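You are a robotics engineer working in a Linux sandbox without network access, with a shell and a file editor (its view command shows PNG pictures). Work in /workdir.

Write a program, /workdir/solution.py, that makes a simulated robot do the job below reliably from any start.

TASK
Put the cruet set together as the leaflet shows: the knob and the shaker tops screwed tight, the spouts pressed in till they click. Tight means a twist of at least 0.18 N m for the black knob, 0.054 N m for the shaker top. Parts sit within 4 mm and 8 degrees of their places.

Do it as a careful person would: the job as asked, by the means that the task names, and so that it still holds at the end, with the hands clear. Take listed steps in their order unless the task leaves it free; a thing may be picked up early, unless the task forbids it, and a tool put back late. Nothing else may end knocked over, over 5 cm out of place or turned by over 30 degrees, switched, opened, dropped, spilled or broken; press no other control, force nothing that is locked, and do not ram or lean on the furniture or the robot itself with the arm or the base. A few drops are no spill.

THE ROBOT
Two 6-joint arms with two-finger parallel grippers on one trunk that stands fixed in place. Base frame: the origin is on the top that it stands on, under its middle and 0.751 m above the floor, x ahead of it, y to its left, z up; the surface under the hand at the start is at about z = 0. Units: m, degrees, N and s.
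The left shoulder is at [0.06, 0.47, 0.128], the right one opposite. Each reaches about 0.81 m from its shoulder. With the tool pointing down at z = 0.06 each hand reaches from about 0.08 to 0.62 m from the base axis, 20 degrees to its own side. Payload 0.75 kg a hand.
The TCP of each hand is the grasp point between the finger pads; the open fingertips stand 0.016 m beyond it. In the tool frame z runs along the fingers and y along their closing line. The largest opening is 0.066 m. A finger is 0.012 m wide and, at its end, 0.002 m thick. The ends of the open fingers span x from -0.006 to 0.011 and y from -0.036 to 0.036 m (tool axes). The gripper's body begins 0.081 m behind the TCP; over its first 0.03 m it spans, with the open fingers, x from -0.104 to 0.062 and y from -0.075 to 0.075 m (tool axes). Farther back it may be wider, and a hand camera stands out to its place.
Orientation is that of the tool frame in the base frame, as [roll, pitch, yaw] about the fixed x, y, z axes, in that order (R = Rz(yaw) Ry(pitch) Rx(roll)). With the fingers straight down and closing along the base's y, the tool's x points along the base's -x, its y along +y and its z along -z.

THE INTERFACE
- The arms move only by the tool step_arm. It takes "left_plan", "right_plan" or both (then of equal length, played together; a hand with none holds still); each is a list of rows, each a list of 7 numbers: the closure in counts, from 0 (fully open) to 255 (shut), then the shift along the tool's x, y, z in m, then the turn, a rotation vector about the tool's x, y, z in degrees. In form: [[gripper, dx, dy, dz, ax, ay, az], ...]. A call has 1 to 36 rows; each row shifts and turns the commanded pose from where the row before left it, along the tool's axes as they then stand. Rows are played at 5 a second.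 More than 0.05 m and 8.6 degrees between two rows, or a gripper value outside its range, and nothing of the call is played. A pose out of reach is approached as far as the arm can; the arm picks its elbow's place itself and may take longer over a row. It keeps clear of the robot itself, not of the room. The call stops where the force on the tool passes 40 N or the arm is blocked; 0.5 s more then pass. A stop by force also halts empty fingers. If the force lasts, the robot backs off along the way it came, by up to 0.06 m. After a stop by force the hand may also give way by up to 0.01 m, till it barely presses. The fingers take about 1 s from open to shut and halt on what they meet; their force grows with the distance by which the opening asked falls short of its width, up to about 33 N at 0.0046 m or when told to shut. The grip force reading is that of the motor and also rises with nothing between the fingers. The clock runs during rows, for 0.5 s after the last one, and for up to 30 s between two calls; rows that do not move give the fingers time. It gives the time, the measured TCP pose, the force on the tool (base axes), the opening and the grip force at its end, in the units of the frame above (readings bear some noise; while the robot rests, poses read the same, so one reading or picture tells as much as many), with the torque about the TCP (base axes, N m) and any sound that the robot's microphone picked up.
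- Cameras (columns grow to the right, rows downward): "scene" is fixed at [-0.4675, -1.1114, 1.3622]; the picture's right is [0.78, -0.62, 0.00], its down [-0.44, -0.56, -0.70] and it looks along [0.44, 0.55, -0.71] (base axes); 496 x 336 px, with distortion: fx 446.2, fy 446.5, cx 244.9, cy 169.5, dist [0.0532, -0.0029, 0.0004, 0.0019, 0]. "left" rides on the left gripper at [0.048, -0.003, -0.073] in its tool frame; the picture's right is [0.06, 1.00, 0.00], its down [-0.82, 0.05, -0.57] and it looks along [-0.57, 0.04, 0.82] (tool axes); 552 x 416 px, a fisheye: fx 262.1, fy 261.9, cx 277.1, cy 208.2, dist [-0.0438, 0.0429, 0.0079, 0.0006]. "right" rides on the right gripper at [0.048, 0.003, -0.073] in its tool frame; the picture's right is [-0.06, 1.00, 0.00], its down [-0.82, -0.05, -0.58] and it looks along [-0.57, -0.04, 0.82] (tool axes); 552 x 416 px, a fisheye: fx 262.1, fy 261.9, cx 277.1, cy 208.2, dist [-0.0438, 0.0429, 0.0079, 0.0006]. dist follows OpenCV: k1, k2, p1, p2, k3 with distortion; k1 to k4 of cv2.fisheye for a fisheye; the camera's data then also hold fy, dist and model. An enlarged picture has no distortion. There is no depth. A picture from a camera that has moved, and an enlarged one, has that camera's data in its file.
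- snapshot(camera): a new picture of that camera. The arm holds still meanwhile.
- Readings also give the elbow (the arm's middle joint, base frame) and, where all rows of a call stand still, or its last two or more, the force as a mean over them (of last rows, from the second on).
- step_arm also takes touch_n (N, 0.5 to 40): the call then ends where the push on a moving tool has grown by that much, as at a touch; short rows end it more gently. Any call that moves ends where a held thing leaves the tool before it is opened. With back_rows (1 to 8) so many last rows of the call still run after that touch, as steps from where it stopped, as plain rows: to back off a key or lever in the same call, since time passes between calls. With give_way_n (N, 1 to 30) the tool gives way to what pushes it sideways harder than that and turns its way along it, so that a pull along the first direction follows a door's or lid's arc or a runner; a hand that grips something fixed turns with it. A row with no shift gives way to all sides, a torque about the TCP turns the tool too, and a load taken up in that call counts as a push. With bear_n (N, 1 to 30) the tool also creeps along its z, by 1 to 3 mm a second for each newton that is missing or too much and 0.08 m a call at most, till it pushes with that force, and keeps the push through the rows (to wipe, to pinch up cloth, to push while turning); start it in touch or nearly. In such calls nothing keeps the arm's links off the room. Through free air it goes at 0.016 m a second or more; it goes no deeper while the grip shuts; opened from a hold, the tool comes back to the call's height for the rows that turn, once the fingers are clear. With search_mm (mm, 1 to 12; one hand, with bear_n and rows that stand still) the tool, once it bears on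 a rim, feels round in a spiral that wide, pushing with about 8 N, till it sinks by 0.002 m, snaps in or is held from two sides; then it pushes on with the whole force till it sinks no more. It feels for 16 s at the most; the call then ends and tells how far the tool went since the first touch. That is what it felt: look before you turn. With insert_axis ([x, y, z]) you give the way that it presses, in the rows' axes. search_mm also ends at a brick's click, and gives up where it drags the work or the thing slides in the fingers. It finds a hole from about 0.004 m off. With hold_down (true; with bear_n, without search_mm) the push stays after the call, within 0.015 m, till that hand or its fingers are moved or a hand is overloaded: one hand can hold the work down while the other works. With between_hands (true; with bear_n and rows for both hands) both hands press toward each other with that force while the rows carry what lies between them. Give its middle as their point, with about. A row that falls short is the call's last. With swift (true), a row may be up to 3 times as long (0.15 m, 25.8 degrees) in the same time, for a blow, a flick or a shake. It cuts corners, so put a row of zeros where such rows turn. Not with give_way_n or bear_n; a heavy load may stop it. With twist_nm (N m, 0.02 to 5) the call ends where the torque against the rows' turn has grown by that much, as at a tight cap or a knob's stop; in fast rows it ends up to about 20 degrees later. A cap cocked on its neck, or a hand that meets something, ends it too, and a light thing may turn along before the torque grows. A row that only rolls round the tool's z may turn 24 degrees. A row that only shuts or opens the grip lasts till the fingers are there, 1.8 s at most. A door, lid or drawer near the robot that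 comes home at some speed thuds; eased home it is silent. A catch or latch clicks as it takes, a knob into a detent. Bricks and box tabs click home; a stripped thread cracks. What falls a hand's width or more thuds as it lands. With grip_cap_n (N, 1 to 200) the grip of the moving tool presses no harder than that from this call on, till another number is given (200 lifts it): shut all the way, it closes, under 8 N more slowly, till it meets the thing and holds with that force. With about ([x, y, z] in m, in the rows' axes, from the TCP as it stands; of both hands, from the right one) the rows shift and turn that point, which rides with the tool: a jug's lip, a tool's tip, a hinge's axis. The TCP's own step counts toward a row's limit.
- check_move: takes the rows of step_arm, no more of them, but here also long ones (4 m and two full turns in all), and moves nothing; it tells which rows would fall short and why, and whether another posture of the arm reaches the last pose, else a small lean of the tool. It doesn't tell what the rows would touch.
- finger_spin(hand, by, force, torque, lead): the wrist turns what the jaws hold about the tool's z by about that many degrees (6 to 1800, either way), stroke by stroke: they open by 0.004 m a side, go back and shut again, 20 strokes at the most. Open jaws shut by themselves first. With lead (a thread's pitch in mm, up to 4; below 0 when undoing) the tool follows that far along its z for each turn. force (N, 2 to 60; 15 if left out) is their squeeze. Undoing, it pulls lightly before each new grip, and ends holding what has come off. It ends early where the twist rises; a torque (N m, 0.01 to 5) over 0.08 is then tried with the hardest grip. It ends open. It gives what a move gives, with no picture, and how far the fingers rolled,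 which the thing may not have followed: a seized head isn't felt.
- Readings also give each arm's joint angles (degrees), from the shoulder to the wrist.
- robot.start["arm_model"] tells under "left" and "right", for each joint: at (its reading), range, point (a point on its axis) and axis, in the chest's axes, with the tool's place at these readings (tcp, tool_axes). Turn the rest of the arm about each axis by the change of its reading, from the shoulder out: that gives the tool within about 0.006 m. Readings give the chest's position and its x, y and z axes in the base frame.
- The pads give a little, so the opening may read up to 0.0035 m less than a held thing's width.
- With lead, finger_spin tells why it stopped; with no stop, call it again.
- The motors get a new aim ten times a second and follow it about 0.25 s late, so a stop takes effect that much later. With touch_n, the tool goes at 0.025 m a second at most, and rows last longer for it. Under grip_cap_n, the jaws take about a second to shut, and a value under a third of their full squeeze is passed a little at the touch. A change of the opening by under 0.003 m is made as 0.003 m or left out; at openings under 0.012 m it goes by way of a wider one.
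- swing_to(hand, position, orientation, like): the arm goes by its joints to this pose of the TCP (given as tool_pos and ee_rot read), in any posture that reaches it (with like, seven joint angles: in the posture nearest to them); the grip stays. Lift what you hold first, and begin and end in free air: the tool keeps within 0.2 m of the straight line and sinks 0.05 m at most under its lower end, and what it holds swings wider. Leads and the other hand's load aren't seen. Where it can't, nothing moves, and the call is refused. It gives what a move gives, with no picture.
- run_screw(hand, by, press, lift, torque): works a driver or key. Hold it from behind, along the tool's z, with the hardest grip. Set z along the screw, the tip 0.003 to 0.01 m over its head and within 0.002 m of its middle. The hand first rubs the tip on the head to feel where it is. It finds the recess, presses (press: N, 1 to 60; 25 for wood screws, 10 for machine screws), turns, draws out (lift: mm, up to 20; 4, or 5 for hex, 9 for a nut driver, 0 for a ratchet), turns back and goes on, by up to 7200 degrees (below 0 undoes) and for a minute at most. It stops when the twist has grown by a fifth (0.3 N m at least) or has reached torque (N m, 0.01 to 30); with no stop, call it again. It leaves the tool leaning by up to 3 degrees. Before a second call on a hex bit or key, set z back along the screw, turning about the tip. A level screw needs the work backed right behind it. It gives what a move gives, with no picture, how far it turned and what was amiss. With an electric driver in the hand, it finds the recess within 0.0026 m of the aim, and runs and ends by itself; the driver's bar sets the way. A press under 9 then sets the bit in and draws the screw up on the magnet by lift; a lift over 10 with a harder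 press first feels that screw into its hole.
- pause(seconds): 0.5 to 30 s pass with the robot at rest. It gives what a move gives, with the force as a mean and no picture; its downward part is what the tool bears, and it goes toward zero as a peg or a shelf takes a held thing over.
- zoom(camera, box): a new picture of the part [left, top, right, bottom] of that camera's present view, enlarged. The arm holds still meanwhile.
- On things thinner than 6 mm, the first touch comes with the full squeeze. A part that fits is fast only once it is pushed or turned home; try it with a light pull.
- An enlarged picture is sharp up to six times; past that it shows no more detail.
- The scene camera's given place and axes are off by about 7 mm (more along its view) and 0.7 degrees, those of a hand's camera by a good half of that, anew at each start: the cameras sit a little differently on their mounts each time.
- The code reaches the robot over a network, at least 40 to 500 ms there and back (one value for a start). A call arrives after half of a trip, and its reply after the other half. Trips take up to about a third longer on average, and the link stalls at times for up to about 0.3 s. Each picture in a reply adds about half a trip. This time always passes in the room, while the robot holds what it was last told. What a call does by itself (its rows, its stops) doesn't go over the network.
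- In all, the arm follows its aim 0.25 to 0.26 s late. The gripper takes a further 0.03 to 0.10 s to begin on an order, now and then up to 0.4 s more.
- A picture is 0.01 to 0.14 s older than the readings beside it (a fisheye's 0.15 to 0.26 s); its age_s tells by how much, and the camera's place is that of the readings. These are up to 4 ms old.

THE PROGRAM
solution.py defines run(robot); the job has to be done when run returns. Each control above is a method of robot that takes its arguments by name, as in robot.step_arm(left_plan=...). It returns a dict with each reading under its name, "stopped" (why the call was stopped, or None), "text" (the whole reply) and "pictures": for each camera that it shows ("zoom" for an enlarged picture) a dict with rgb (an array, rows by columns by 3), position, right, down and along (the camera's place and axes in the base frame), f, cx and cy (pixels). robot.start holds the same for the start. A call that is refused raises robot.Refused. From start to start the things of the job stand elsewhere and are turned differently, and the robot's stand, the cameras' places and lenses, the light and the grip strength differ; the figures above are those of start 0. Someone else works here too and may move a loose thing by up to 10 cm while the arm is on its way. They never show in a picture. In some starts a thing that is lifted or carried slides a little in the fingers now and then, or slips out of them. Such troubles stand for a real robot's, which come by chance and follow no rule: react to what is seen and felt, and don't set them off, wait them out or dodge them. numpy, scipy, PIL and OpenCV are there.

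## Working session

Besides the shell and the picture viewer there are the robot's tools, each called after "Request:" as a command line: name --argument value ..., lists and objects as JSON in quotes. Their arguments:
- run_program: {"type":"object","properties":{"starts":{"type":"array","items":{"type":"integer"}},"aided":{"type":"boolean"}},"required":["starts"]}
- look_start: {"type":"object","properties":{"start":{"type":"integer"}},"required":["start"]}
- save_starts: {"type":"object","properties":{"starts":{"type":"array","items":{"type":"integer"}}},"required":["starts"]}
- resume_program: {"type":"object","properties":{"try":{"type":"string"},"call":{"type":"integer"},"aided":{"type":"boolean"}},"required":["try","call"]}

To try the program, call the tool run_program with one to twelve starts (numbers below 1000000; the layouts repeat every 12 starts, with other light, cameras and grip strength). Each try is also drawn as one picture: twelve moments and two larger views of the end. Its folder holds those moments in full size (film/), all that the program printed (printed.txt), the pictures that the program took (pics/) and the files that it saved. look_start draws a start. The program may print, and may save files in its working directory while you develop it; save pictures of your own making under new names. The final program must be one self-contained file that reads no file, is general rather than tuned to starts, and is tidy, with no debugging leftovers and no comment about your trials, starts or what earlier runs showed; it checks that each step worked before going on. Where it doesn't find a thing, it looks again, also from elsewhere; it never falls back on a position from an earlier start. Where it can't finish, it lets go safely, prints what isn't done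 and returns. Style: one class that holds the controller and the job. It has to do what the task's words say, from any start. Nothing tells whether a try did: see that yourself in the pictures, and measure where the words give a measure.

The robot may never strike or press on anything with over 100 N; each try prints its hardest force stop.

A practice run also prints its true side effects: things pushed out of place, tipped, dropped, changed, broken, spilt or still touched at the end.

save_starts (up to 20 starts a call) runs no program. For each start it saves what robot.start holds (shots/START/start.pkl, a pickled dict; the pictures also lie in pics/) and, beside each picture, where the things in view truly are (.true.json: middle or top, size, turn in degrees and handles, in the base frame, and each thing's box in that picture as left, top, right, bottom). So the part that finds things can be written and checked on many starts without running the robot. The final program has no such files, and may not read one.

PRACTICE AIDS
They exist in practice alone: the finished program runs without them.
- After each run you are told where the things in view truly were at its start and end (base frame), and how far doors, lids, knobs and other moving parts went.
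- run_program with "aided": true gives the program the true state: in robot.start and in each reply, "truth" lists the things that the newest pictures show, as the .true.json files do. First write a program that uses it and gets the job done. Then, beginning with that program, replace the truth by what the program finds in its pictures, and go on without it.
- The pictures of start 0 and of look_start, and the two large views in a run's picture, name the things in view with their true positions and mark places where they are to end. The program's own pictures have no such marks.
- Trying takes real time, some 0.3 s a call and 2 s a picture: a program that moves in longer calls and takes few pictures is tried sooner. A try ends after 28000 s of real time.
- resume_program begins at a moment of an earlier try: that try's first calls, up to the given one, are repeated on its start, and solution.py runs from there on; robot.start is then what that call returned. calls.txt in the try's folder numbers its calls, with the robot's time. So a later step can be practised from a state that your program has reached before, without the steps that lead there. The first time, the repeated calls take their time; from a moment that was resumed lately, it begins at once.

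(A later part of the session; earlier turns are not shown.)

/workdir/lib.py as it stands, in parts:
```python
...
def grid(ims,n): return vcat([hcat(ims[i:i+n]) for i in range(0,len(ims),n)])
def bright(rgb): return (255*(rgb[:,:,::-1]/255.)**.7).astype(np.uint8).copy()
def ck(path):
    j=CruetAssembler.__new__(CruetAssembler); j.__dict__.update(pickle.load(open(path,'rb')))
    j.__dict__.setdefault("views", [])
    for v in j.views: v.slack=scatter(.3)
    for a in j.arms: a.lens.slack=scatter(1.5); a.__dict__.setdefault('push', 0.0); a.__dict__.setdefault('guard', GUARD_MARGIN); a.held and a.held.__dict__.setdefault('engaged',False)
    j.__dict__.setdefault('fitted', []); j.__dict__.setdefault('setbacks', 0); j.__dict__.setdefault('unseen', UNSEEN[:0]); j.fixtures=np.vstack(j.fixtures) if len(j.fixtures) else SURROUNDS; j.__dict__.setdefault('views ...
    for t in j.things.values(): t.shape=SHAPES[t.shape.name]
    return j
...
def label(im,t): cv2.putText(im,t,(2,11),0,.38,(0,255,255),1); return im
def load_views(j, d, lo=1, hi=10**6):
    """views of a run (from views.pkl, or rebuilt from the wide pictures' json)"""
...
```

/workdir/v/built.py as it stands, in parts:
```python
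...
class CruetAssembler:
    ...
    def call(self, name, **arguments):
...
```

```bash
cd /workdir && cat mt.py; ls runs/044_start23/tr | sed -n 1,200p | tr '\n' ' ' | cut -c1-2500; echo; sed -n 118,126p runs/044_start22/calls.txt | cut -c1-250; sed -n 175,184p runs/044_start23/calls.txt | cut -c1-250
```

```text
# mt.py 'start:first-last[:tagregex]' ... -> v/t.jpg   (run number in env R, default last)
import sys,glob,cv2,numpy as np,os,re
R=os.environ.get('R') or sorted(glob.glob('/workdir/runs/*'))[-1].split('/')[-1][:3]; ims=[]
for a in sys.argv[1:]:
    s,r,*t=a.split(':'); lo,hi=(list(map(int,r.split('-')))*2)[:2]
    ims+=[cv2.imread(f) for f in sorted(glob.glob(f'/workdir/runs/{R}_start{s}/tr/*.jpg')) if lo<=int(f.split('/')[-1][:4])<=hi and re.search((t or [''])[0],f.split('/')[-1])]
ims=ims[:24]; n=min(6,len(ims)); ims+=[0*ims[0]]*(-len(ims)%n)
cv2.imwrite('/workdir/v/t.jpg',np.vstack([np.hstack(ims[i:i+n]) for i in range(0,len(ims),n)]))
0047_0000_inspect.jpg 0047_0001_inspect.jpg 0051_0002_inspect.jpg 0051_0003_inspect.jpg 0055_0004_inspect.jpg 0055_0005_inspect.jpg 0059_0006_inspect.jpg 0059_0007_inspect.jpg 0065_0008_inspect.jpg 0065_0009_inspect.jpg 0069_0010_inspect.jpg 0069_0011_inspect.jpg 0073_0012_inspect.jpg 0073_0013_inspect.jpg 0077_0014_inspect.jpg 0077_0015_inspect.jpg 0081_0016_inspect.jpg 0081_0017_inspect.jpg 0085_0018_inspect.jpg 0085_0019_inspect.jpg 0089_0020_inspect.jpg 0089_0021_inspect.jpg 0091_0022_inspect.jpg 0091_0023_inspect.jpg 0091_0024_inspect.jpg 0095_0025_inspect.jpg 0095_0026_inspect.jpg 0097_0027_inspect.jpg 0097_0028_inspect.jpg 0097_0029_inspect.jpg 0101_0030_inspect.jpg 0101_0031_inspect.jpg 0105_0032_inspect.jpg 0105_0033_inspect.jpg 0109_0034_inspect.jpg 0109_0035_inspect.jpg 0113_0036_inspect.jpg 0113_0037_inspect.jpg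 0117_0038_inspect.jpg 0117_0039_inspect.jpg 0121_0040_inspect.jpg 0121_0041_inspect.jpg 0125_0042_inspect.jpg 0125_0043_inspect.jpg 0129_0044_inspect.jpg 0129_0045_inspect.jpg 0131_0046_inspect.jpg 0131_0047_inspect.jpg 0131_0048_inspect.jpg 0135_0049_inspect.jpg 0135_0050_inspect.jpg 0138_0051_reach_fo.jpg 0146_0052_check_gr.jpg 0150_0053_check_gr.jpg 0152_0054_check_gr.jpg 0160_0055_inspect.jpg 0160_0056_inspect.jpg 0164_0057_inspect.jpg 0164_0058_inspect.jpg 0168_0059_inspect.jpg 0168_0060_inspect.jpg 0171_0061_reach_fo.jpg 0177_0062_check_gr.jpg 0177_0063_check_gr.jpg 0177_0064_check_gr.jpg 0177_0065_check_gr.jpg 0180_0066_check_gr.jpg 0180_0067_check_gr.jpg 0180_0068_check_gr.jpg 0180_0069_check_gr.jpg 0192_0070_inspect.jpg 0192_0071_inspect.jpg 0194_0072_inspect.jpg 0194_0073_inspect.jpg 0194_0074_inspect.jpg 0198_0075_inspect.jpg 0198_0076_inspect.jpg 0200_0077_inspect.jpg 0200_0078_inspect.jpg 0200_0079_inspect.jpg 0238_0080_inspect.jpg 0238_0081_inspect.jpg 0242_0082_inspect.jpg 0242_0083_inspect.jpg 0246_0084_inspect.jpg 0246_0085_inspect.jpg 0250_0086_inspect.jpg 0250_0087_inspect.jpg 0273_0088_inspect.jpg 0273_0089_inspect.jpg 0277_0090_inspect.jpg 0277_0091_inspect.jpg 0298_0092_inspect.jpg 0298_0093_inspect.jpg 0319_0094_inspect.jpg 0319_0095_inspect.jpg 0321_0096_inspect.jpg 0321_0097_inspect.jpg 0321_0098_inspect.jpg 0325_0099_inspect.jpg 0325_0100_inspect.jpg 0327_0101_inspect.jpg 0327_0102_inspect.jpg 0327_0103_inspect.jpg 0349_0104_inspect.jpg 0349_0105_inspect.jpg 0354_0106_inspect.jpg 0354_0107_inspect.jpg 0356_0108_inspect.jpg 0356_0109_inspect.jpg 0356_0110_inspect.jpg 0360_0111_inspect.jpg 0360_0112_inspect.jpg 0

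118 344.5 s step_arm
119 346.7 s step_arm
120 348.3 s step_arm
121 350.3 s step_arm
122 350.8 s snapshot
123 361.6 s step_arm
124 364.1 s step_arm
125 366.1 s pause
126 367.9 s step_arm
175 486.9 s step_arm
176 488.7 s step_arm
177 489.0 s snapshot
178 499.3 s step_arm
179 502.7 s step_arm
180 502.9 s snapshot
181 507.8 s step_arm
182 510.4 s step_arm
183 512.2 s pause
184 513.8 s step_arm
```

```bash
cd /workdir && cat src/b_motion.py
```

```text
class Setback(Exception):
    """A step went wrong in a way that calls for another look and another try."""


class CruetAssembler:
    """Controller for both arms, and the assembly job."""

    def __init__(self, robot):
        self.robot = robot
        self.reply = robot.start
        self.random = np.random.default_rng(0)
        self.things = {}
        self.fitted = []
        self.fixtures = SURROUNDS
        self.unseen = UNSEEN
        self.setbacks = 0
        self.arms = [Record(name=hand, nominal=NOMINAL[hand], mount=(CAMERA_PLACE[hand], turn(CAMERA_TURN[hand])),
                            drift=np.zeros((6, 2)), doubt=np.tile(np.diag([(0.3 * DEG) ** 2, 0.1]), (6, 1, 1)),
                            closure=0, held=None, push=0.0, guard=GUARD_MARGIN) for hand in HANDS]
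        for arm, other in zip(self.arms, self.arms[::-1]):
            arm.other = other
            self.set_errors(arm, np.zeros(len(ERROR_SIZES)))
            self.take_readings(arm)
            self.lose_anchor(arm)
        for arm in self.arms:
            arm.lens = self.make_view(arm, robot.start["pictures"][arm.name])

    # ------------------------------------------------------------------ readings

    def call(self, name, **arguments):
        try:
            reply = getattr(self.robot, name)(**arguments)
        except self.robot.Refused as refusal:
            raise Setback("%s was refused: %s" % (name, refusal)) from None
        if "left_tool_pos" in reply:
            self.reply = reply
            for arm in self.arms:
                self.take_readings(arm)
        return reply

    @staticmethod
    def reconcile(arm, angles, position, frame, weights):
        """Joint angles that agree best with rounded angles and a rounded TCP pose."""
        origin, attitude = forward(arm.nominal, angles)
        weights = np.repeat(weights, 3)
        gap = np.r_[position - origin, turn_vector(frame @ attitude.T)]
        rows = np.vstack([jacobian(arm.nominal, angles, origin) * weights[:, None], np.eye(6)])
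        return angles + np.linalg.lstsq(rows, np.r_[gap * weights, np.zeros(6)], rcond=None)[0]

    def take_readings(self, arm):
        hand, reply = arm.name, self.reply
        angles = np.delete(reply[hand + "_joint angles"], 2) * DEG * JOINT_SIGNS[hand]
        frame = Rotation.from_euler("xyz", reply[hand + "_ee_rot"], degrees=True).as_matrix()
        arm.reading = self.reconcile(arm, angles, reply[hand + "_tool_pos"], frame, [6.0, 0.6])
        arm.opening = reply[hand + "_gripper_width"]
        if arm.held:
            position, frame = self.pose(arm)
            arm.held.thing.position, arm.held.thing.frame = position + frame @ arm.held.position, frame @ arm.held.frame

    def hold(self, arm, thing):
        """Note that a hand has a thing, and how that sits in it now."""
        position, frame = self.pose(arm)
        arm.held = Record(thing=thing, position=(thing.position - position) @ frame, frame=frame.T @ thing.frame, engaged=False)

    @staticmethod
    def joints(arm):
        return arm.reading + arm.errors[:6]

    def pose(self, arm):
        return forward(arm, self.joints(arm))

    def holder_of(self, thing):
        return next((arm for arm in self.arms if arm.held and arm.held.thing is thing), None)

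    def whim(self):
        """A random bonus that makes a plan come out differently after a setback."""
        return self.random.normal(0, 0.15 * min(self.setbacks, 3))

    # ------------------------------------------------------------------ servoing

    @staticmethod
    def servo_lag(arm, q):
        """Sag of each joint under gravity and the tool's downward push, and half its friction band."""
        position, frame, axes, points = arm_frames(arm, q)
        masses = LINK_MASSES + ((arm.held.thing.shape.mass if arm.held else 0) - arm.push / 9.81,)
        centres = (points[2], points[3], points[3] + 0.1 * frame[:, 2], position)
        torque = sum(-9.81 * mass * np.cross(axes, centre - points)[:, 2] * (np.arange(6) < carriers)
                     for mass, centre, carriers in zip(masses, centres, (2, 3, 6, 6)))
        sag = torque / STIFFNESS
        return sag, FRICTION + LOAD_FRICTION * abs(sag)

    def command_for(self, arm, reading):
        sag, band = self.servo_lag(arm, reading)
        return reading - sag - arm.drift[:, 0] + arm.direction * band * (1 + arm.drift[:, 1])

    def learn_lag(self, arm, travelled):
        """Kalman update of each joint's offset and friction from where it came to rest."""
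        surprise = self.command_for(arm, arm.reading) - arm.command
        row = np.stack([np.ones(6), -arm.direction * self.servo_lag(arm, arm.reading)[1]], 1)
        arm.doubt[:, 0, 0] += (0.25 * DEG) ** 2 * min(1.0, 0.08 + travelled / (15 * DEG))
        spread = apply(arm.doubt, row)
        gain = spread / (dot(row, spread) + (0.13 * DEG) ** 2)[:, None]
        arm.drift += gain * np.clip(surprise, -DEG, DEG)[:, None]
        arm.drift[:, 1] = np.clip(arm.drift[:, 1], -0.7, 1.0)
        arm.doubt -= gain[:, :, None] * spread[:, None, :]

    def lose_anchor(self, arm):
        """The robot has changed the commanded pose by itself: estimate it."""
        arm.direction, arm.push = np.zeros(6), 0.0
        arm.command = self.command_for(arm, arm.reading)
        arm.anchored = False

    def anchor(self, arm):
        """Make the commanded pose known again; only in free air."""
        if arm.anchored:
            return
        position, frame = forward(arm.nominal, arm.command)
        angles = Rotation.from_matrix(frame).as_euler("xyz", degrees=True)
        try:
            self.call("swing_to", hand=arm.name, position=position.tolist(), orientation=angles.tolist(),
                      like=list(self.reply[arm.name + "_joint angles"]))
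        except Setback:
            return
        arm.anchored = True
        arm.drift[:, 0] = 0
        arm.doubt[:, 0, 0] = (0.3 * DEG) ** 2

    def rows_for(self, arm, path, push):
        """step_arm rows that take the true joints along a path, allowing for sag and friction."""
        rows, expected = [], arm.reading
        for q in [path[0]] * int(max(push - arm.push, (arm.push - push) / 2) / PUSH_RATE) + list(path):
            arm.push += np.clip(push - arm.push, -2 * PUSH_RATE, PUSH_RATE)
            move = q - arm.errors[:6] - expected
            moving = abs(move) > 0.05 * DEG
            arm.direction = np.where(moving, np.sign(move), arm.direction)
            expected = expected + move * moving
            command = self.command_for(arm, expected)
            for pieces in itertools.count(1):
                positions, frames = forward(arm.nominal, np.linspace(arm.command, command, pieces + 1))
                back = np.swapaxes(frames[:-1], 1, 2)
                shifts, turns = apply(back, np.diff(positions, axis=0)), turn_vector(back @ frames[1:]) / DEG
                if norm(shifts).max() < 0.049 and norm(turns).max() < 8.5:
                    break
            rows += [[arm.closure] + row for row in np.hstack([shifts, turns]).tolist()]
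            arm.command = command
        return rows

    def send(self, arm, rows, **options):
        """Play rows; tells whether all of them ran."""
        for first in range(0, len(rows), 36):
            reply = self.call("step_arm", **{arm.name + "_plan": rows[first:first + 36]}, **options)
            if reply["stopped"] or "out of reach" in reply["text"]:
                self.lose_anchor(arm)
                arm.other.anchored = False
                arm.guard += 3 * MM * ("robot's body" in reply["text"])
                return False
        return True

    @staticmethod
    def still_rows(arm, count):
        return [[arm.closure] + [0.0] * 6] * count

    def follow(self, arm, path, free=True, push=0.0):
        """Move along true joint angles, pushing down with so many newtons; in free air the servo model learns."""
        start = arm.reading
        if not self.send(arm, self.rows_for(arm, path, push) + self.still_rows(arm, 1)):
            raise Setback("the %s arm was stopped: %s" % (arm.name, self.reply["stopped"]))
        if free:
            self.learn_lag(arm, abs(arm.reading - start)[:5].max())

    def straight_path(self, arm, position, frame, step, start=None):
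        """Joint path along a straight line of the TCP."""
        origin, attitude = start or self.pose(arm)
        twist = turn_vector(frame @ attitude.T)
        count = int(max(norm(position - origin) / step, norm(twist) / (5 * DEG))) + 1
        share = np.arange(1, count + 1)[:, None] / count
        path, slack = inverse(arm, origin + share * (position - origin), turn(share * twist) @ attitude)
        if slack.min() < -6 * DEG or path[:, 2].min() < 14 * DEG:
            raise Setback("the %s arm cannot move straight there" % arm.name)
        return path

    def move_straight(self, arm, position, frame=None, step=0.012, free=True):
        frame = self.pose(arm)[1] if frame is None else frame
        self.follow(arm, self.straight_path(arm, position, frame, step), free)

    def set_opening(self, arm, width, **options):
        arm.closure = int(round(255 * np.clip(1 - width / FULL_OPENING, 0, 1)))
        return self.send(arm, self.still_rows(arm, 2), **options)

    # ------------------------------------------------------------------ obstacles and paths

    @staticmethod
    def solids_of(thing):
        return placed_solids(thing.shape.solids, thing.position, thing.frame)

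    def scenery(self, without=()):
        """Solids of everything that stands in the room."""
        things = [self.solids_of(thing) for name, thing in self.things.items() if name not in without]
        return np.vstack([ROBOT_SOLIDS, self.fixtures] + things)

    def arm_solids(self, arm, q=None):
        position, frame, _, points = arm_frames(arm, self.joints(arm) if q is None else q)
        return np.vstack([placed_solids(HAND_SOLIDS, position, frame),
                          rod_between(points[1], points[2], 0.05), rod_between(points[2], points[3], 0.04)])

    def obstacles(self, arm):
        return np.vstack([self.scenery([arm.held.thing.name] if arm.held else ()), self.unseen, self.arm_solids(arm.other)])

    @staticmethod
    def load_balls(held):
        balls = held.thing.shape.balls.copy()
        balls[:, :3] = held.position + balls[:, :3] @ held.frame.T
        return balls

    def moving_balls(self, arm):
        balls = hand_balls(arm.opening)
        return np.vstack([balls, self.load_balls(arm.held)]) if arm.held else balls

    @staticmethod
    def clearance(arm, q, balls, solids, limit=0.03):
        """Least distance from the hand's balls and the forearm to the solids, and from the arm to itself."""
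        position, frame, _, points = arm_frames(arm, q)
        centres = position[..., None, :] + balls[:, :3] @ np.swapaxes(frame, -1, -2)
        gaps = np.full(centres.shape[:-1], float(limit))
        for group in (balls[:, 3] <= 0.016, balls[:, 3] > 0.016):
            if group.any():
                radii = balls[group, 3]
                gaps[..., group] = distance_to(solids, centres[..., group, :], limit + radii.max()) - radii
        elbow, wrist = points[..., 2:3, :], points[..., 3:4, :]
        forearm = wrist + np.linspace(0.15, 1, 6)[:, None] * (elbow - wrist)
        forearm_gap = distance_to(solids, forearm, limit + 0.035) - 0.035
        bulky = (balls[:, 2] > -0.13) & (balls[:, 3] > 0.012)
        offset, back = centres[..., bulky, :] - wrist, unit(elbow - wrist)
        own_gap = norm(offset - np.maximum(dot(offset, back), 0)[..., None] * back) - balls[bulky, 3] - 0.02
        gaps = [gaps, forearm_gap, 3 * own_gap, dot(wrist - arm.shoulder, heading(q[..., :1])) - 0.05]
        if norm(position - arm.shoulder).min() < 0.33:
            position, frame = forward(arm.nominal, q - arm.errors[:6])
            own = balls[:len(BODY_BALLS) + 2 * len(FINGER_BALLS)]
            centres = position[..., None, :] + own[:, :3] @ np.swapaxes(frame, -1, -2)
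            gaps.append(solid_distance(BASE_GUARD[arm.name], centres) - own[:, 3] - arm.guard)
        return np.minimum(np.concatenate(gaps, -1).min(-1), limit)

    @staticmethod
    def paced(arm, postures, steps):
        """Postures for rows along a dense path: no longer than the steps there, and easing in and out."""
        positions, frames = forward(arm, postures)
        turned = norm(turn_vector(np.swapaxes(frames[:-1], 1, 2) @ frames[1:]))
        effort = np.maximum.reduce([norm(np.diff(positions, axis=0)), turned * 0.25,
                                    abs(np.diff(postures, axis=0)).max(1) * 0.2])
        way = np.r_[0, np.cumsum(effort / steps + 1e-9)]
        speeds = np.r_[0.5, np.ones(int(way[-1])), 0.6, 0.25]
        marks = np.cumsum(speeds) / speeds.sum() * way[-1]
        return np.stack([np.interp(marks, way, column) for column in postures.T], 1)

    def joint_path(self, arm, corners, step):
        """Evenly spaced postures along straight joint moves."""
        legs = [np.linspace(a, b, 30, endpoint=False) for a, b in zip(corners, corners[1:])]
        return self.paced(arm, np.vstack(legs + [corners[-1]]), step)

    @staticmethod
    def shifted(arm, q, shift):
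        """A posture with the hand shifted: straight if the arm can, else raised by the shoulder."""
        position, frame = forward(arm, q)
        moved, slack = inverse(arm, position + shift, frame)
        if slack > 0 and abs(moved - q).max() < 70 * DEG:
            return moved
        reach = max(norm((position - arm.shoulder)[:2]), 0.25)
        return np.maximum(q - np.eye(6)[1] * norm(shift) / reach, JOINT_LOW)

    def route_choices(self, arm, start, goal, plain):
        """Corners of ways between two postures: first plain ones over the top, then random ones."""
        for up, down in sorted(itertools.product((0, 0.05, 0.11, 0.19), repeat=2), key=sum) * plain:
            yield [start, self.shifted(arm, start, up * UP), self.shifted(arm, goal, down * UP), goal]
        backs = -forward(arm, np.array([start, goal]))[1][:, :, 2]
        for _ in range(100):
            ways = unit(UP + backs * self.random.uniform(0, 1.5, (2, 1)) + self.random.normal(0, 0.35, (2, 3)))
            out, down = ways * self.random.uniform(0.02, 0.15, (2, 1))
            middle = start + self.random.uniform(0.2, 0.8, 6) * (goal - start) + self.random.normal(0, 12 * DEG, 6)
            middle = np.clip(self.shifted(arm, middle, self.random.uniform(0.05, 0.25) * UP), JOINT_LOW, JOINT_HIGH)
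            yield [start, self.shifted(arm, start, out), middle, self.shifted(arm, goal, down), goal]

    def find_route(self, arm, goal, margin, plain=True):
        """The first way to a posture that keeps the margin, else the roomiest; its room is 1 at the margin and 0 at the least."""
        start, balls, solids = self.joints(arm), self.moving_balls(arm), self.obstacles(arm)
        ends = self.clearance(arm, np.array([start, goal]), balls, solids, margin) - 1.5 * MM
        tips, best = forward(arm, np.array([start, goal]))[0], Record(room=-np.inf)
        for corners in self.route_choices(arm, start, goal, plain):
            path = self.joint_path(arm, corners, 0.01)
            away = np.maximum(norm(forward(arm, path)[0][:, None] - tips), 0.1 * norm(path[:, None] - [start, goal]))
            least = np.minimum((ends + 0.04 * away).min(1), 0.006)
            wanted = np.minimum((ends + 0.15 * away).min(1), margin - 1e-6)
            room = ((self.clearance(arm, path, balls, solids, margin) - least) / (wanted - least + 1e-5)).min()
            if room > best.room:
                best = Record(room=room, corners=corners)
            if room >= 1:
                break
        return best

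    def drive(self, arm, corners, step):
        """Follow a way through free air, more slowly where it is narrow."""
        path = np.vstack([corners[0], self.joint_path(arm, corners, 0.005)])
        gaps = self.clearance(arm, path, self.moving_balls(arm), self.obstacles(arm))
        steps = np.clip(1.3 * ndimage.minimum_filter1d(gaps, 7), 0.007, step)
        self.anchor(arm)
        self.follow(arm, self.paced(arm, path, ndimage.uniform_filter1d(steps, 5)[1:]))

    @staticmethod
    def rest_posture(arm):
        side = SIDE[arm.name]
        return inverse(arm, np.array([0.3, 0.42 * side, 0.3]), tool_frame(-0.7 * side, 0.15))[0]

    def travel(self, arm, goal, margin=0.025, step=0.033):
        """Go to a posture round all that is known, moving the other arm away if need be."""
        for plain in (True, False, False):
            route, other = self.find_route(arm, goal, margin, plain), arm.other
            crowded = self.clearance(arm, self.joint_path(arm, route.corners, 0.02), self.moving_balls(arm), self.arm_solids(other))
            try:
                if (crowded.min() < 0.02 or route.room < 0.7) and not other.held and not self.at_rest(other):
                    aside = self.find_route(other, self.rest_posture(other), margin)
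                    if aside.room > 0:
                        self.drive(other, aside.corners, step)
                        route = self.find_route(arm, goal, margin, plain)
                if route.room > 0:
                    return self.drive(arm, route.corners, step)
            except Setback:
                if self.reply["stopped"]:
                    raise
        raise Setback("no free way for the %s arm" % arm.name)

    def at_rest(self, arm):
        return norm(self.joints(arm) - self.rest_posture(arm)) < 5 * DEG

    def rest(self, arm, margin=0.025):
        if not self.at_rest(arm):
            self.travel(arm, self.rest_posture(arm), margin)

    def withdraw(self, arm):
        """Lift a hand out of the things on the table."""
        lift = 0.19 - self.pose(arm)[0][2]
        if lift > 0.02:
            self.travel(arm, self.shifted(arm, self.joints(arm), lift * UP), step=0.02)

    # ------------------------------------------------------------------ pictures

    @staticmethod
    def picture_frame(picture):
        left, _, right = np.linalg.svd(np.array([picture["right"], picture["down"], picture["along"]]).T)
        return left @ right

    def make_view(self, arm, picture):
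        place, attitude = arm.mount
        frame = self.picture_frame(picture) @ attitude.T
        reading = self.reconcile(arm, arm.reading, picture["position"] - frame @ place, frame, [8.0, 3.0])
        view = Record(arm=arm, rgb=picture["rgb"], size=picture["rgb"].shape[1::-1], reading=reading, slack=scatter(1.5),
                      focal=np.array([picture["f"], picture.get("fy", picture["f"])]),
                      middle=np.array([picture["cx"], picture["cy"]]),
                      dist=np.r_[picture["dist"][::-1], 1] if picture.get("model") == "fisheye" else None,
                      postures=[(each, each.reading, each.opening) for each in self.arms])
        view.centre, view.frame = self.camera_pose(arm, view.reading)
        return view

    def snapshot(self, arm):
        return self.make_view(arm, self.call("snapshot", camera=arm.name)["pictures"][arm.name])

    def preview(self, arm, q):
        """The camera's view from a posture, without a picture."""
        view = Record(**vars(arm.lens))
        view.postures = [(arm, q - arm.errors[:6], arm.opening), (arm.other, arm.other.reading, arm.other.opening)]
        view.centre, view.frame = self.camera_pose(arm, q - arm.errors[:6])
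        return view

    def zoom(self, arm, centre, radius):
        """An enlarged picture of a ball in the room, or the whole picture if that does not fit."""
        lens = self.preview(arm, self.joints(arm))
        rim = project(lens, centre + radius * heading(np.arange(8) * np.pi / 4) @ frame_along(centre - lens.centre).T)
        half = max(np.ptp(rim, axis=0).max() / 2, 46)
        if half > 150:
            return self.snapshot(arm)
        middle = np.clip((rim.min(0) + rim.max(0)) / 2, half, np.array(lens.size) - half)
        reply = self.call("zoom", camera=arm.name, box=np.r_[middle - half, middle + half].tolist())
        return self.make_view(arm, reply["pictures"]["zoom"])

    def go_and_see(self, arm, points, worth, solids, nearest=0.13):
        """Bring a camera to where it shows the points, from the direction of most worth."""
        count, target = 2500, points.mean(0)
        rise = np.arcsin(self.random.uniform(0.1, 1, (count, 1)))
        sights = heading(self.random.uniform(0, 2 * np.pi, count)) * np.cos(rise) + UP * np.sin(rise)
        distances = nearest + self.random.exponential(0.05, count)
        aims = frame_along(np.array([-0.25, 0, 1]) + self.random.normal(0, 0.14, (count, 3)))
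        frames = frame_along(-sights) @ turn_about(2, self.random.uniform(0, 2 * np.pi, count)) @ np.swapaxes(aims, 1, 2)
        q, slack = inverse(arm, target + sights * distances[:, None] - frames @ (arm.mount[0] + arm.errors[6:9]), frames)
        merit = worth(sights) - 5 * distances - 0.12 * norm(q - self.joints(arm))
        order = [k for k in np.argsort(-merit) if slack[k] > 2 * DEG]
        balls, obstacles = self.moving_balls(arm), self.obstacles(arm)
        for first in range(0, len(order), 60):
            batch = q[order[first:first + 60]]
            for goal in batch[self.clearance(arm, batch, balls, obstacles) > 0.02]:
                if self.unblocked(self.preview(arm, goal), points, solids).mean() > 0.8 and self.find_route(arm, goal, 0.02).room > 0.5:
                    self.travel(arm, goal, 0.02)
                    return True
        return False
```

```bash
cd /workdir && R=044 python3 mt.py '23:171-180' '22:117-122' '24:144-150' && cat src/e_grasp.py
```

```text
    # ------------------------------------------------------------------ planning grasps

    def seat_of(self, name):
        """Where a part belongs, by what is known of its carrier now."""
        step = STEPS[name]
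        carrier, frame = self.things[step.carrier], self.things["stand"].frame
        mouth = carrier.position + carrier.frame @ (step.place + step.depth * UP)
        return Record(position=mouth - step.depth * frame[:, 2], frame=frame, depth=step.depth, carrier=carrier)

    def ease(self, arm, positions, frames, openings, shifts, solids, spare):
        """How well a hand can take poses and make the shifts from them: 1 at best, -inf without so much room to spare."""
        poses = positions + shifts
        q, slack = inverse(arm, poses, np.broadcast_to(frames, poses.shape + (3,)))
        slack = np.where((np.ptp(q, axis=0).max(-1) < 80 * DEG) & (frames[..., 2, 2] < 0.05), slack.min(0), -1)
        gap, openings = np.full(slack.shape, -1.0), np.broadcast_to(openings, slack.shape)
        for opening in np.unique(openings):
            tried = (slack > max(spare, 0) / MM * DEG) & (openings == opening)
            gap[tried] = 0.008
            for postures in q:
                if tried.any():
                    gap[tried] = np.minimum(gap[tried], self.clearance(arm, postures[tried], hand_balls(opening), solids, 0.008))
                    tried &= gap > spare
        return np.where(gap > spare, 1 - (1 - gap / 0.008) ** 2 - 0.5 * np.exp(-abs(slack) / (8 * DEG)), -np.inf)

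    def work_solids(self, name):
        """What a hand has to keep clear of while it handles a thing; it may come a little closer to the ground."""
        solids = self.scenery([name])
        solids[(solids[:, 2] < 0.006) & (solids[:, 12] > 0.1), 2] -= MM
        return solids

    def ease_at(self, arm, thing, goal, rise, grasps, yaws, play, spare=1.5 * MM):
        """The ease of each grasp, turned by each yaw round the thing's axis, with the thing at a goal."""
        spins = goal.frame @ turn_about(2, yaws)
        positions = goal.position + np.einsum("yij,gj->gyi", spins, [grasp.position for grasp in grasps])
        frames = spins @ np.array([grasp.frame for grasp in grasps])[:, None]
        back = -frames[..., 2] * np.array([grasp.retreat for grasp in grasps])[:, None, None]
        shifts = np.array([0 * back, back / 2, back, 0 * back + rise / 2 * UP, 0 * back + rise * UP])
        openings = np.minimum([[grasp.width + 2 * play] for grasp in grasps], FULL_OPENING)
        return self.ease(arm, positions, frames, openings, shifts, self.work_solids(thing.name), spare), positions, frames

    def rank_grasps(self, arm, thing, goal=None, rise=0.0, room=AMPLE):
        """Grasps with which an arm can lower a thing to a goal and, given the room, take it where it is; the best first."""
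        grasps, yaws = grasp_options(thing.shape), np.arange(24) * 15 * DEG
        merit = np.zeros((len(grasps), len(yaws)))
        if room:
            merit, _, frames = self.ease_at(arm, thing, thing, 0.025, grasps, yaws, *room)
            merit -= 1.2 * abs(frames[..., 2, 1])
            possible = np.flatnonzero(np.isfinite(merit).any(1))
            grasps, merit = [grasps[k] for k in possible], merit[possible]
        if goal and grasps:
            there = self.ease_at(arm, thing, goal, rise, grasps, yaws, RELEASE_PLAY)[0]
            merit += there.max(1, keepdims=True) if thing.shape.turned else there
        for grasp, row in zip(grasps, merit):
            liking = min(grasp.touch / 0.012, 1) - (grasp.lean / 100) ** 2 - 6 * abs(grasp.height - thing.shape.middle[2])
            grasp.arm, grasp.play, grasp.merit = arm, (room or AMPLE)[0], row.max() + liking + self.whim()
        ranked = [spun(grasp, yaws[row.argmax()]) for grasp, row in zip(grasps, merit) if np.isfinite(grasp.merit)]
        return sorted(ranked, key=lambda grasp: -grasp.merit)

    @staticmethod
    def present_grasp(arm):
        """The grasp as the held thing really sits in it."""
        return Record(**{**vars(arm.grasp), "position": -arm.held.position @ arm.held.frame, "frame": arm.held.frame.T})

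    def plan_handover(self, thing, first, seconds):
        """A grasp for the other hand that fits beside the first one, and a pose in the air for passing the thing; or None."""
        giver, pairs = swept_balls(first, RELEASE_PLAY), []
        for second in seconds:
            taker, yaws = swept_balls(second, PICK_PLAY), np.arange(12) * 30 * DEG + np.arctan2(*first.frame[1::-1, 1])
            gaps = [(cdist(giver[:, :3], taker[:, :3] @ spin.T) - giver[:, 3:] - taker[:, 3]).min()
                    for spin in turn_about(2, yaws - np.arctan2(*second.frame[1::-1, 1]))]
            pairs += [(second.merit + 100 * min(gap, 0.012), spun(second, yaw - np.arctan2(*second.frame[1::-1, 1])))
                      for gap, yaw in zip(gaps, yaws) if gap > 0.005]
        places = self.random.uniform((0.17, -0.2, 0.14), (0.42, 0.2, 0.33), (3000, 3))
        frames, solids = Rotation.random(3000, random_state=self.random).as_matrix(), self.scenery([thing.name])
        for _, second in sorted(pairs, key=lambda pair: -pair[0])[:12]:
            postures, merit = [], -2 * places[:, 2]
            for grasp in (first, second):
                tools = frames @ grasp.frame
                back = np.array([0, grasp.retreat + STANDOFF])[:, None, None] * tools[:, :, 2]
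                q, slack = inverse(grasp.arm, places + frames @ grasp.position - back, np.array([tools] * 2))
                merit = merit + np.where(slack.min(0) > 6 * DEG, np.minimum(slack.min(0), 25 * DEG), -np.inf)
                postures.append(q)
            for k in np.argsort(-merit)[:min(np.isfinite(merit).sum(), 30)]:
                links = [self.arm_solids(grasp.arm, q[0, k])[len(HAND_SOLIDS):] for grasp, q in zip((first, second), postures)]
                if all(self.clearance(grasp.arm, q[:, k], hand_balls(FULL_OPENING), np.vstack([solids, other])).min() > 0.025
                       for grasp, q, other in zip((first, second), postures, links[::-1])):
                    return Record(grasp=second, posture=postures[0][0, k])
        return None

    def plan_release(self, arm, goal, rise):
        """The attitude in which the held thing can best be lowered to a goal, or None."""
        held, grasp = arm.held, self.present_grasp(arm)
        yaws = np.arange(72 if held.thing.shape.turned else 1) * 5 * DEG
        ease, positions, frames = (part[0] for part in self.ease_at(arm, held.thing, goal, rise, [grasp], yaws, RELEASE_PLAY, 0))
        ease -= 0.08 * norm(inverse(arm, positions, frames)[0] - self.joints(arm))
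        return goal.frame @ turn_about(2, yaws[ease.argmax()]) if np.isfinite(ease.max()) else None
```

View /workdir/v/t.jpg

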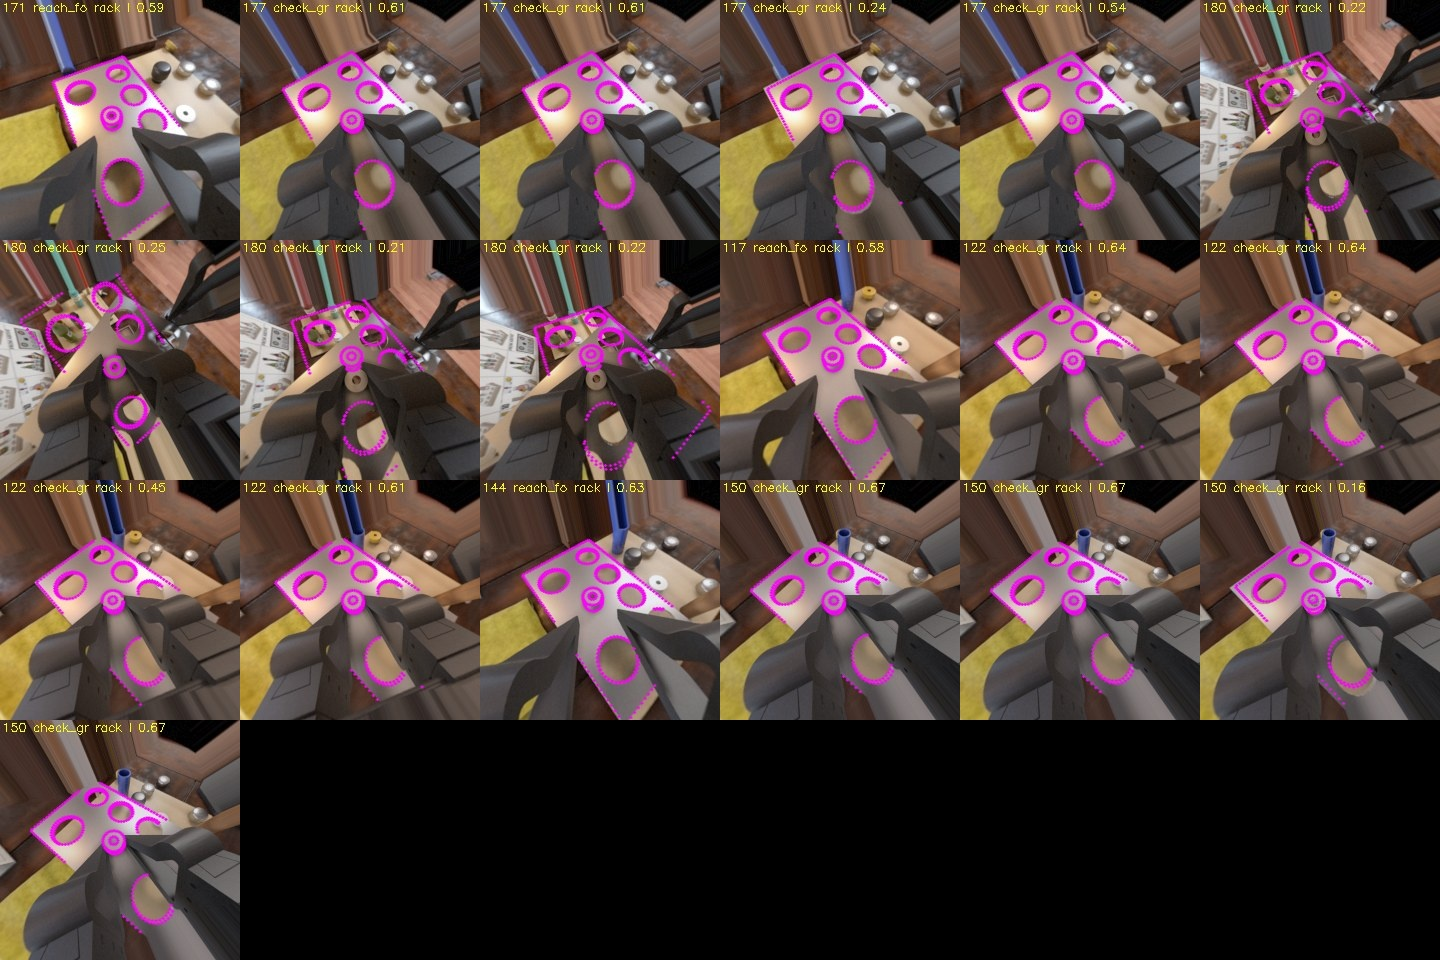

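```bash
cd /workdir && cat lib.py t_tr.py; ls runs/044_start23/pics | sed -n 50,90p | tr '\n' ' '; for r in $(ls -d runs/04[234]* | sort -V); do echo "## $r $(grep -A14 -E 'pick rack' $r/out.txt | grep -E 'pick rack|width|SETBACK' | sed 's/\[[0-9]* [0-9]*s c[0-9]*\]//; s/merit.*z \[/z [/' | cut -c1-90 | tr '\n' '|')"; done
```

```text
# offline loader: builds the solution's namespace from src/
import os,glob
os.environ['OPENBLAS_NUM_THREADS']='1'
for _f in sorted(glob.glob('/workdir/src/*.py')): pass
exec(compile(''.join(open(f).read() for f in sorted(glob.glob('/workdir/src/[a-y]*.py'))),'/workdir/v/built.py','exec'))
open('/workdir/v/built.py','w').write(''.join(open(f).read() for f in sorted(glob.glob('/workdir/src/[a-y]*.py'))))
import pickle,sys,time,json
np.set_printoptions(precision=2,suppress=True,linewidth=190); cv2.setNumThreads(1)
def fake(start):
    return CruetAssembler(Record(start=pickle.load(open(f'/workdir/shots/{start}/start.pkl','rb'))))
def hcat(ims):
    h=max(i.shape[0] for i in ims); return np.hstack([np.pad(i,((0,h-i.shape[0]),(0,2),(0,0))) for i in ims])
def vcat(ims):
    w=max(i.shape[1] for i in ims); return np.vstack([np.pad(i,((0,2),(0,w-i.shape[1]),(0,0))) for i in ims])
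def grid(ims,n): return vcat([hcat(ims[i:i+n]) for i in range(0,len(ims),n)])
def bright(rgb): return (255*(rgb[:,:,::-1]/255.)**.7).astype(np.uint8).copy()
def ck(path):
    j=CruetAssembler.__new__(CruetAssembler); j.__dict__.update(pickle.load(open(path,'rb')))
    j.__dict__.setdefault("views", [])
    for v in j.views: v.slack=scatter(.3)
    for a in j.arms: a.lens.slack=scatter(1.5); a.__dict__.setdefault('push', 0.0); a.__dict__.setdefault('guard', GUARD_MARGIN); a.held and a.held.__dict__.setdefault('engaged',False)
    j.__dict__.setdefault('fitted', []); j.__dict__.setdefault('setbacks', 0); j.__dict__.setdefault('unseen', UNSEEN[:0]); j.fixtures=np.vstack(j.fixtures) if len(j.fixtures) else SURROUNDS; j.__dict__.setdefault('views', [])
    for t in j.things.values(): t.shape=SHAPES[t.shape.name]
    return j
def survey_ck(s): return ck(f'/workdir/sv/{s}.pkl')
NAMES={'cruet stand':'stand','holed rack':'rack','wooden stem':'stem','white collar':'collar','oil bottle':'oil','vinegar bottle':'vinegar','salt caster':'salt','pepper caster':'pepper','sugar caster':'sugar','mustard pot':'pot','blue liner':'liner','mustard lid':'lid','mustard dipper':'dipper','black knob':'knob','pouring spout':'spout','shaker top':'top'}
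def draw(j,view,fit,size=220,solids=None,zoom=1.35,rad=None):
    sh=fit.shape; c=fit.position+fit.frame@sh.middle; ax=frame_along(c-view.centre); rad=rad or sh.reach*zoom
    m=np.linspace(-rad,rad,size); P=c+m[None,:,None]*ax[:,0]*-1+m[:,None,None]*ax[:,1]*-1
    im=bright(j.sample(view.rgb,project(view,P)))
    p,t,w=(a[0] for a in outline(sh,((view.centre-fit.position)@fit.frame)[None])); p=fit.position+p[w>0]@fit.frame.T
    ok=j.unblocked(view,p,ROBOT_SOLIDS if solids is None else solids)
    l=(p-view.centre)@ax; uv=-l[:,:2]/l[:,2:]*norm(c-view.centre)/rad*(size-1)/2+(size-1)/2
    for q,o in zip(uv,ok): cv2.circle(im,tuple(np.round(q*16).astype(int).tolist()),12,(255,0,255) if o else (128,64,0),-1,cv2.LINE_AA,4)
    return im
def label(im,t): cv2.putText(im,t,(2,11),0,.38,(0,255,255),1); return im
def load_views(j, d, lo=1, hi=10**6):
    """views of a run (from views.pkl, or rebuilt from the wide pictures' json)"""
    arms={a.name:a for a in j.arms}; out=[]
    if os.path.exists(d+'/views.pkl'):
        f=open(d+'/views.pkl','rb'); files={}
        for p in glob.glob(d+'/pics/*.json'):
            if 'true' not in p: c=json.load(open(p)); files[tuple(np.round(c['position'],4)),round(c['cx'],1)]=p[:-4]+'png'
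        while True:
            try: r=pickle.load(f)
            except EOFError: break
            if lo<=r['call']<=hi:
                v=Record(**r); v.arm=arms[r['arm']]; v.postures=[(arms[n],q,o) for n,q,o in r['postures']]
                v.rgb=cv2.imread(files[r['key']])[:,:,::-1].copy(); v.centre,v.frame=j.camera_pose(v.arm,v.reading); out.append(v)
        return out
    for p in sorted(glob.glob(d+'/pics/*.json'),key=lambda p:int(os.path.basename(p).split('_')[0])):
        n,cam=os.path.basename(p)[:-5].split('_')[:2]
        if cam in arms and lo<=int(n)<=hi:
            pic=json.load(open(p)); pic['rgb']=cv2.imread(p[:-4]+'png')[:,:,::-1].copy(); a=arms[cam]
            fr=j.picture_frame(pic)@a.mount[1].T; a.reading=inverse(a.nominal,pic['position']-fr@a.mount[0],fr)[0]; a.opening=.066; a.other.reading=j.rest_posture(a.other)
            v=j.make_view(a,pic); v.call=int(n); out.append(v)
    return out
import pickle,sys,numpy as np
f=open(f'runs/{sys.argv[1]}/views.pkl','rb'); last=None
sys.path.insert(0,'.')
while True:
    try: r=pickle.load(f)
    except EOFError: break
    c=[(np.round(np.array(t['centre'])*1000).astype(int).tolist(),t.get('tilt')) for t in r['truth'].get(sys.argv[2],[])]
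    k=sorted(tuple(np.array(x[0])//6) for x in c)
    if k!=last: print(r['call'],c)
    last=k
065_zoom.png 067_zoom.json 067_zoom.png 070_zoom.json 070_zoom.png 072_zoom.json 072_zoom.png 075_zoom.json 075_zoom.png 080_zoom.json 080_zoom.png 082_zoom.json 082_zoom.png 084_zoom.json 084_zoom.png 087_zoom.json 087_zoom.png 089_zoom.json 089_zoom.png 092_zoom.json 092_zoom.png 094_zoom.json 094_zoom.png 096_zoom.json 096_zoom.png 099_zoom.json 099_zoom.png 101_zoom.json 101_zoom.png 103_zoom.json 103_zoom.png 106_zoom.json 106_zoom.png 108_zoom.json 108_zoom.png 110_zoom.json 110_zoom.png 113_zoom.json 113_zoom.png 115_zoom.json 115_zoom.png ## runs/042_start13  pick rack left lean -45 h 39 touch 19 z [-3.5 -6.1 -7.1]|   width 22.9 force 32.9| SETBACK the left arm was stopped: stopped in row 36 (left hand): the held thing left the | pick rack left lean -45 h 46 touch 12 z [-5.6 -4.3 -7.1]| SETBACK the left arm was stopped: stopped in row 5 (left hand): the held thing left the t| pick rack right lean 45 h 43 touch 16 z [-0.9  7.  -7.1]|   width 23.1 force 32.8|
## runs/042_start14  pick rack left lean -45 h 39 touch 19 z [-3.5 -6.1 -7.1]|   width 22.9 force 33.3|
## runs/042_start15  pick rack left lean -45 h 39 touch 19 z [-3.4 -6.2 -7.1]|   width 23.1 force 28.3| SETBACK the left arm was stopped: stopped in row 36 (left hand): the held thing left the | pick rack left lean -45 h 43 touch 16 z [ 7.1 -0.3 -7.1]| SETBACK the rack was not gripped properly @ fit_part>fetch>pick>pick>grip| pick rack left lean 45 h 46 touch 13 z [ 7.1 -0.3 -7.1]| SETBACK the rack was not gripped properly @ fit_part>fetch>pick>pick>grip| pick rack left lean 30 h 39 touch 19 z [ 4.9  1.1 -8.7]| SETBACK the rack was not gripped properly @ fit_part>fetch>pick>pick>grip| pick rack left lean -45 h 39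 touch 19 z [ 7.1 -0.3 -7.1]| SETBACK the rack was not gripped properly @ fit_part>fetch>pick>pick>grip| pick rack left lean 45 h 46 touch 15 z [ 7.1 -0.3 -7.1]| SETBACK the rack was not gripped properly @ fit_part>fetch>pick>pick>grip|
## runs/042_start16  pick rack left lean -45 h 39 touch 19 z [-3.5 -6.1 -7.1]|   width 23.1 force 28.7|
## runs/042_start17 
## runs/042_start18  pick rack left lean 45 h 39 touch 17 z [-3.6 -6.1 -7.1]|   width 23.1 force 23.7|
## runs/043_start19  pick rack left lean -45 h 39 touch 19 z [-3.4 -6.2 -7.1]|   width 23.0 force 31.2|
## runs/043_start20 
## runs/043_start21 
## runs/043_start22 
## runs/043_start23 
## runs/043_start24  pick rack left lean -45 h 39 touch 19 z [-3.5 -6.1 -7.1]|   width 23.0 force 25.5|
## runs/044_start20  pick rack left lean -45 h 39 touch 19 z [-1.8 -6.8 -7.1]|   width 23.5 force 30.9|
## runs/044_start21  pick rack left lean 45 h 39 touch 17 z [-3.6 -6.1 -7.1]|   width 23.0 force 28.1|
## runs/044_start22  pick rack left lean -45 h 39 touch 19 z [-3.5 -6.2 -7.1]|   width 23.0 force 27.9| SETBACK the left arm was stopped: stopped in row 6 (left hand): the held thing left the t| pick rack left lean 30 h 46 touch 11 z [-0.2 -5.  -8.7]|   width 23.0 force 28.2|
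## runs/044_start23  pick rack left lean -45 h 39 touch 19 z [-1.8 -6.8 -7.1]|   width 23.5 force 22.9| SETBACK the right arm was stopped: stopped in row 6 (left hand): the held thing left the |
## runs/044_start24  pick rack left lean -45 h 39 touch 19 z [-3.5 -6.1 -7.1]|   width 23.0 force 24.7| SETBACK the left arm was stopped: stopped in row 1 (left hand): the held thing left the t|
## runs/044_start25  pick rack left lean -45 h 39 touch 19 z [-3.5 -6.1 -7.1]|   width 23.0 force 33.5| SETBACK the left arm was stopped: stopped in row 36 (left hand): the held thing left the | pick rack left lean 30 h 46 touch 11 z [ 4.3  2.5 -8.7]| SETBACK the rack was not gripped properly @ fit_part>fetch>pick>pick>grip| pick rack left lean 30 h 50 touch 8 z [ 4.3  2.5 -8.7]| SETBACK the rack was not gripped properly @ fit_part>fetch>pick>pick>grip| pick rack left lean 30 h 50 touch 13 z [ 4.3  2.5 -8.7]| SETBACK the rack was not gripped properly @ fit_part>fetch>pick>pick>grip| pick rack left lean 30 h 50 touch 13 z [ 4.3  2.5 -8.7]| SETBACK the rack was not gripped properly @ fit_part>fetch>pick>pick>grip| pick rack left lean 30 h 46 touch 11 z [ 4.3  2.5 -8.7]| SETBACK the rack was not gripped properly @ fit_part>fetch>pick>pick>grip|
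```

```bash
cd /workdir && cat > t_v.py <<'E'
# t_v.py RUNDIR call... : the full pictures of those calls
from lib import *
d='runs/'+sys.argv[1]; j=ck(sorted(glob.glob(d+'/ck_*'))[0]); calls=list(map(int,sys.argv[2:]))
V=[v for v in load_views(j,d,min(calls),max(calls)) if v.call in calls]
for v in V:
    print(v.call,v.arm.name,[(k,np.round(np.array(t['centre'])*1000),t.get('tilt'),t.get('yaw')) for k in os.environ.get('K','rack').split(',') for t in v.truth.get(k,[])])
cv2.imwrite('v/t.jpg',grid([label(bright(v.rgb),str(v.call)) for v in V],3))
E
python3 t_v.py 044_start23 171 177 180; grep -n "hand_balls\|FINGER_BALLS\|PAD_CENTRE\|FINGERTIP\|BODY_BALLS\|HAND_SOLIDS" src/a_world.py src/a_head.py; sed -n '/^FINGERTIP/,$p' src/a_world.py
```

```text
171 left [('rack', array([376., 290.,  36.]), 0, -90.0)]
177 left [('rack', array([376., 289.,  61.]), 0, -90.0)]
180 left [('rack', array([318.,  52., 221.]), 6, -155.0)]
src/a_world.py:93:FINGER_BALLS = finger_balls()
src/a_world.py:94:BODY_BALLS = np.array(
src/a_world.py:100:HAND_SOLIDS = np.array([box((-23, -60, -72), (31, 60, 16)), box((-22, -76, -100), (64, 76, -70)),
src/a_world.py:117:def hand_balls(opening):
src/a_world.py:118:    finger = FINGER_BALLS + [0, opening / 2, 0, 0]
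src/a_world.py:119:    return np.vstack([finger, finger * [1, -1, 1, 1], BODY_BALLS])
src/a_head.py:28:FINGERTIP = 0.016
src/a_head.py:29:PAD_CENTRE = 0.003
```

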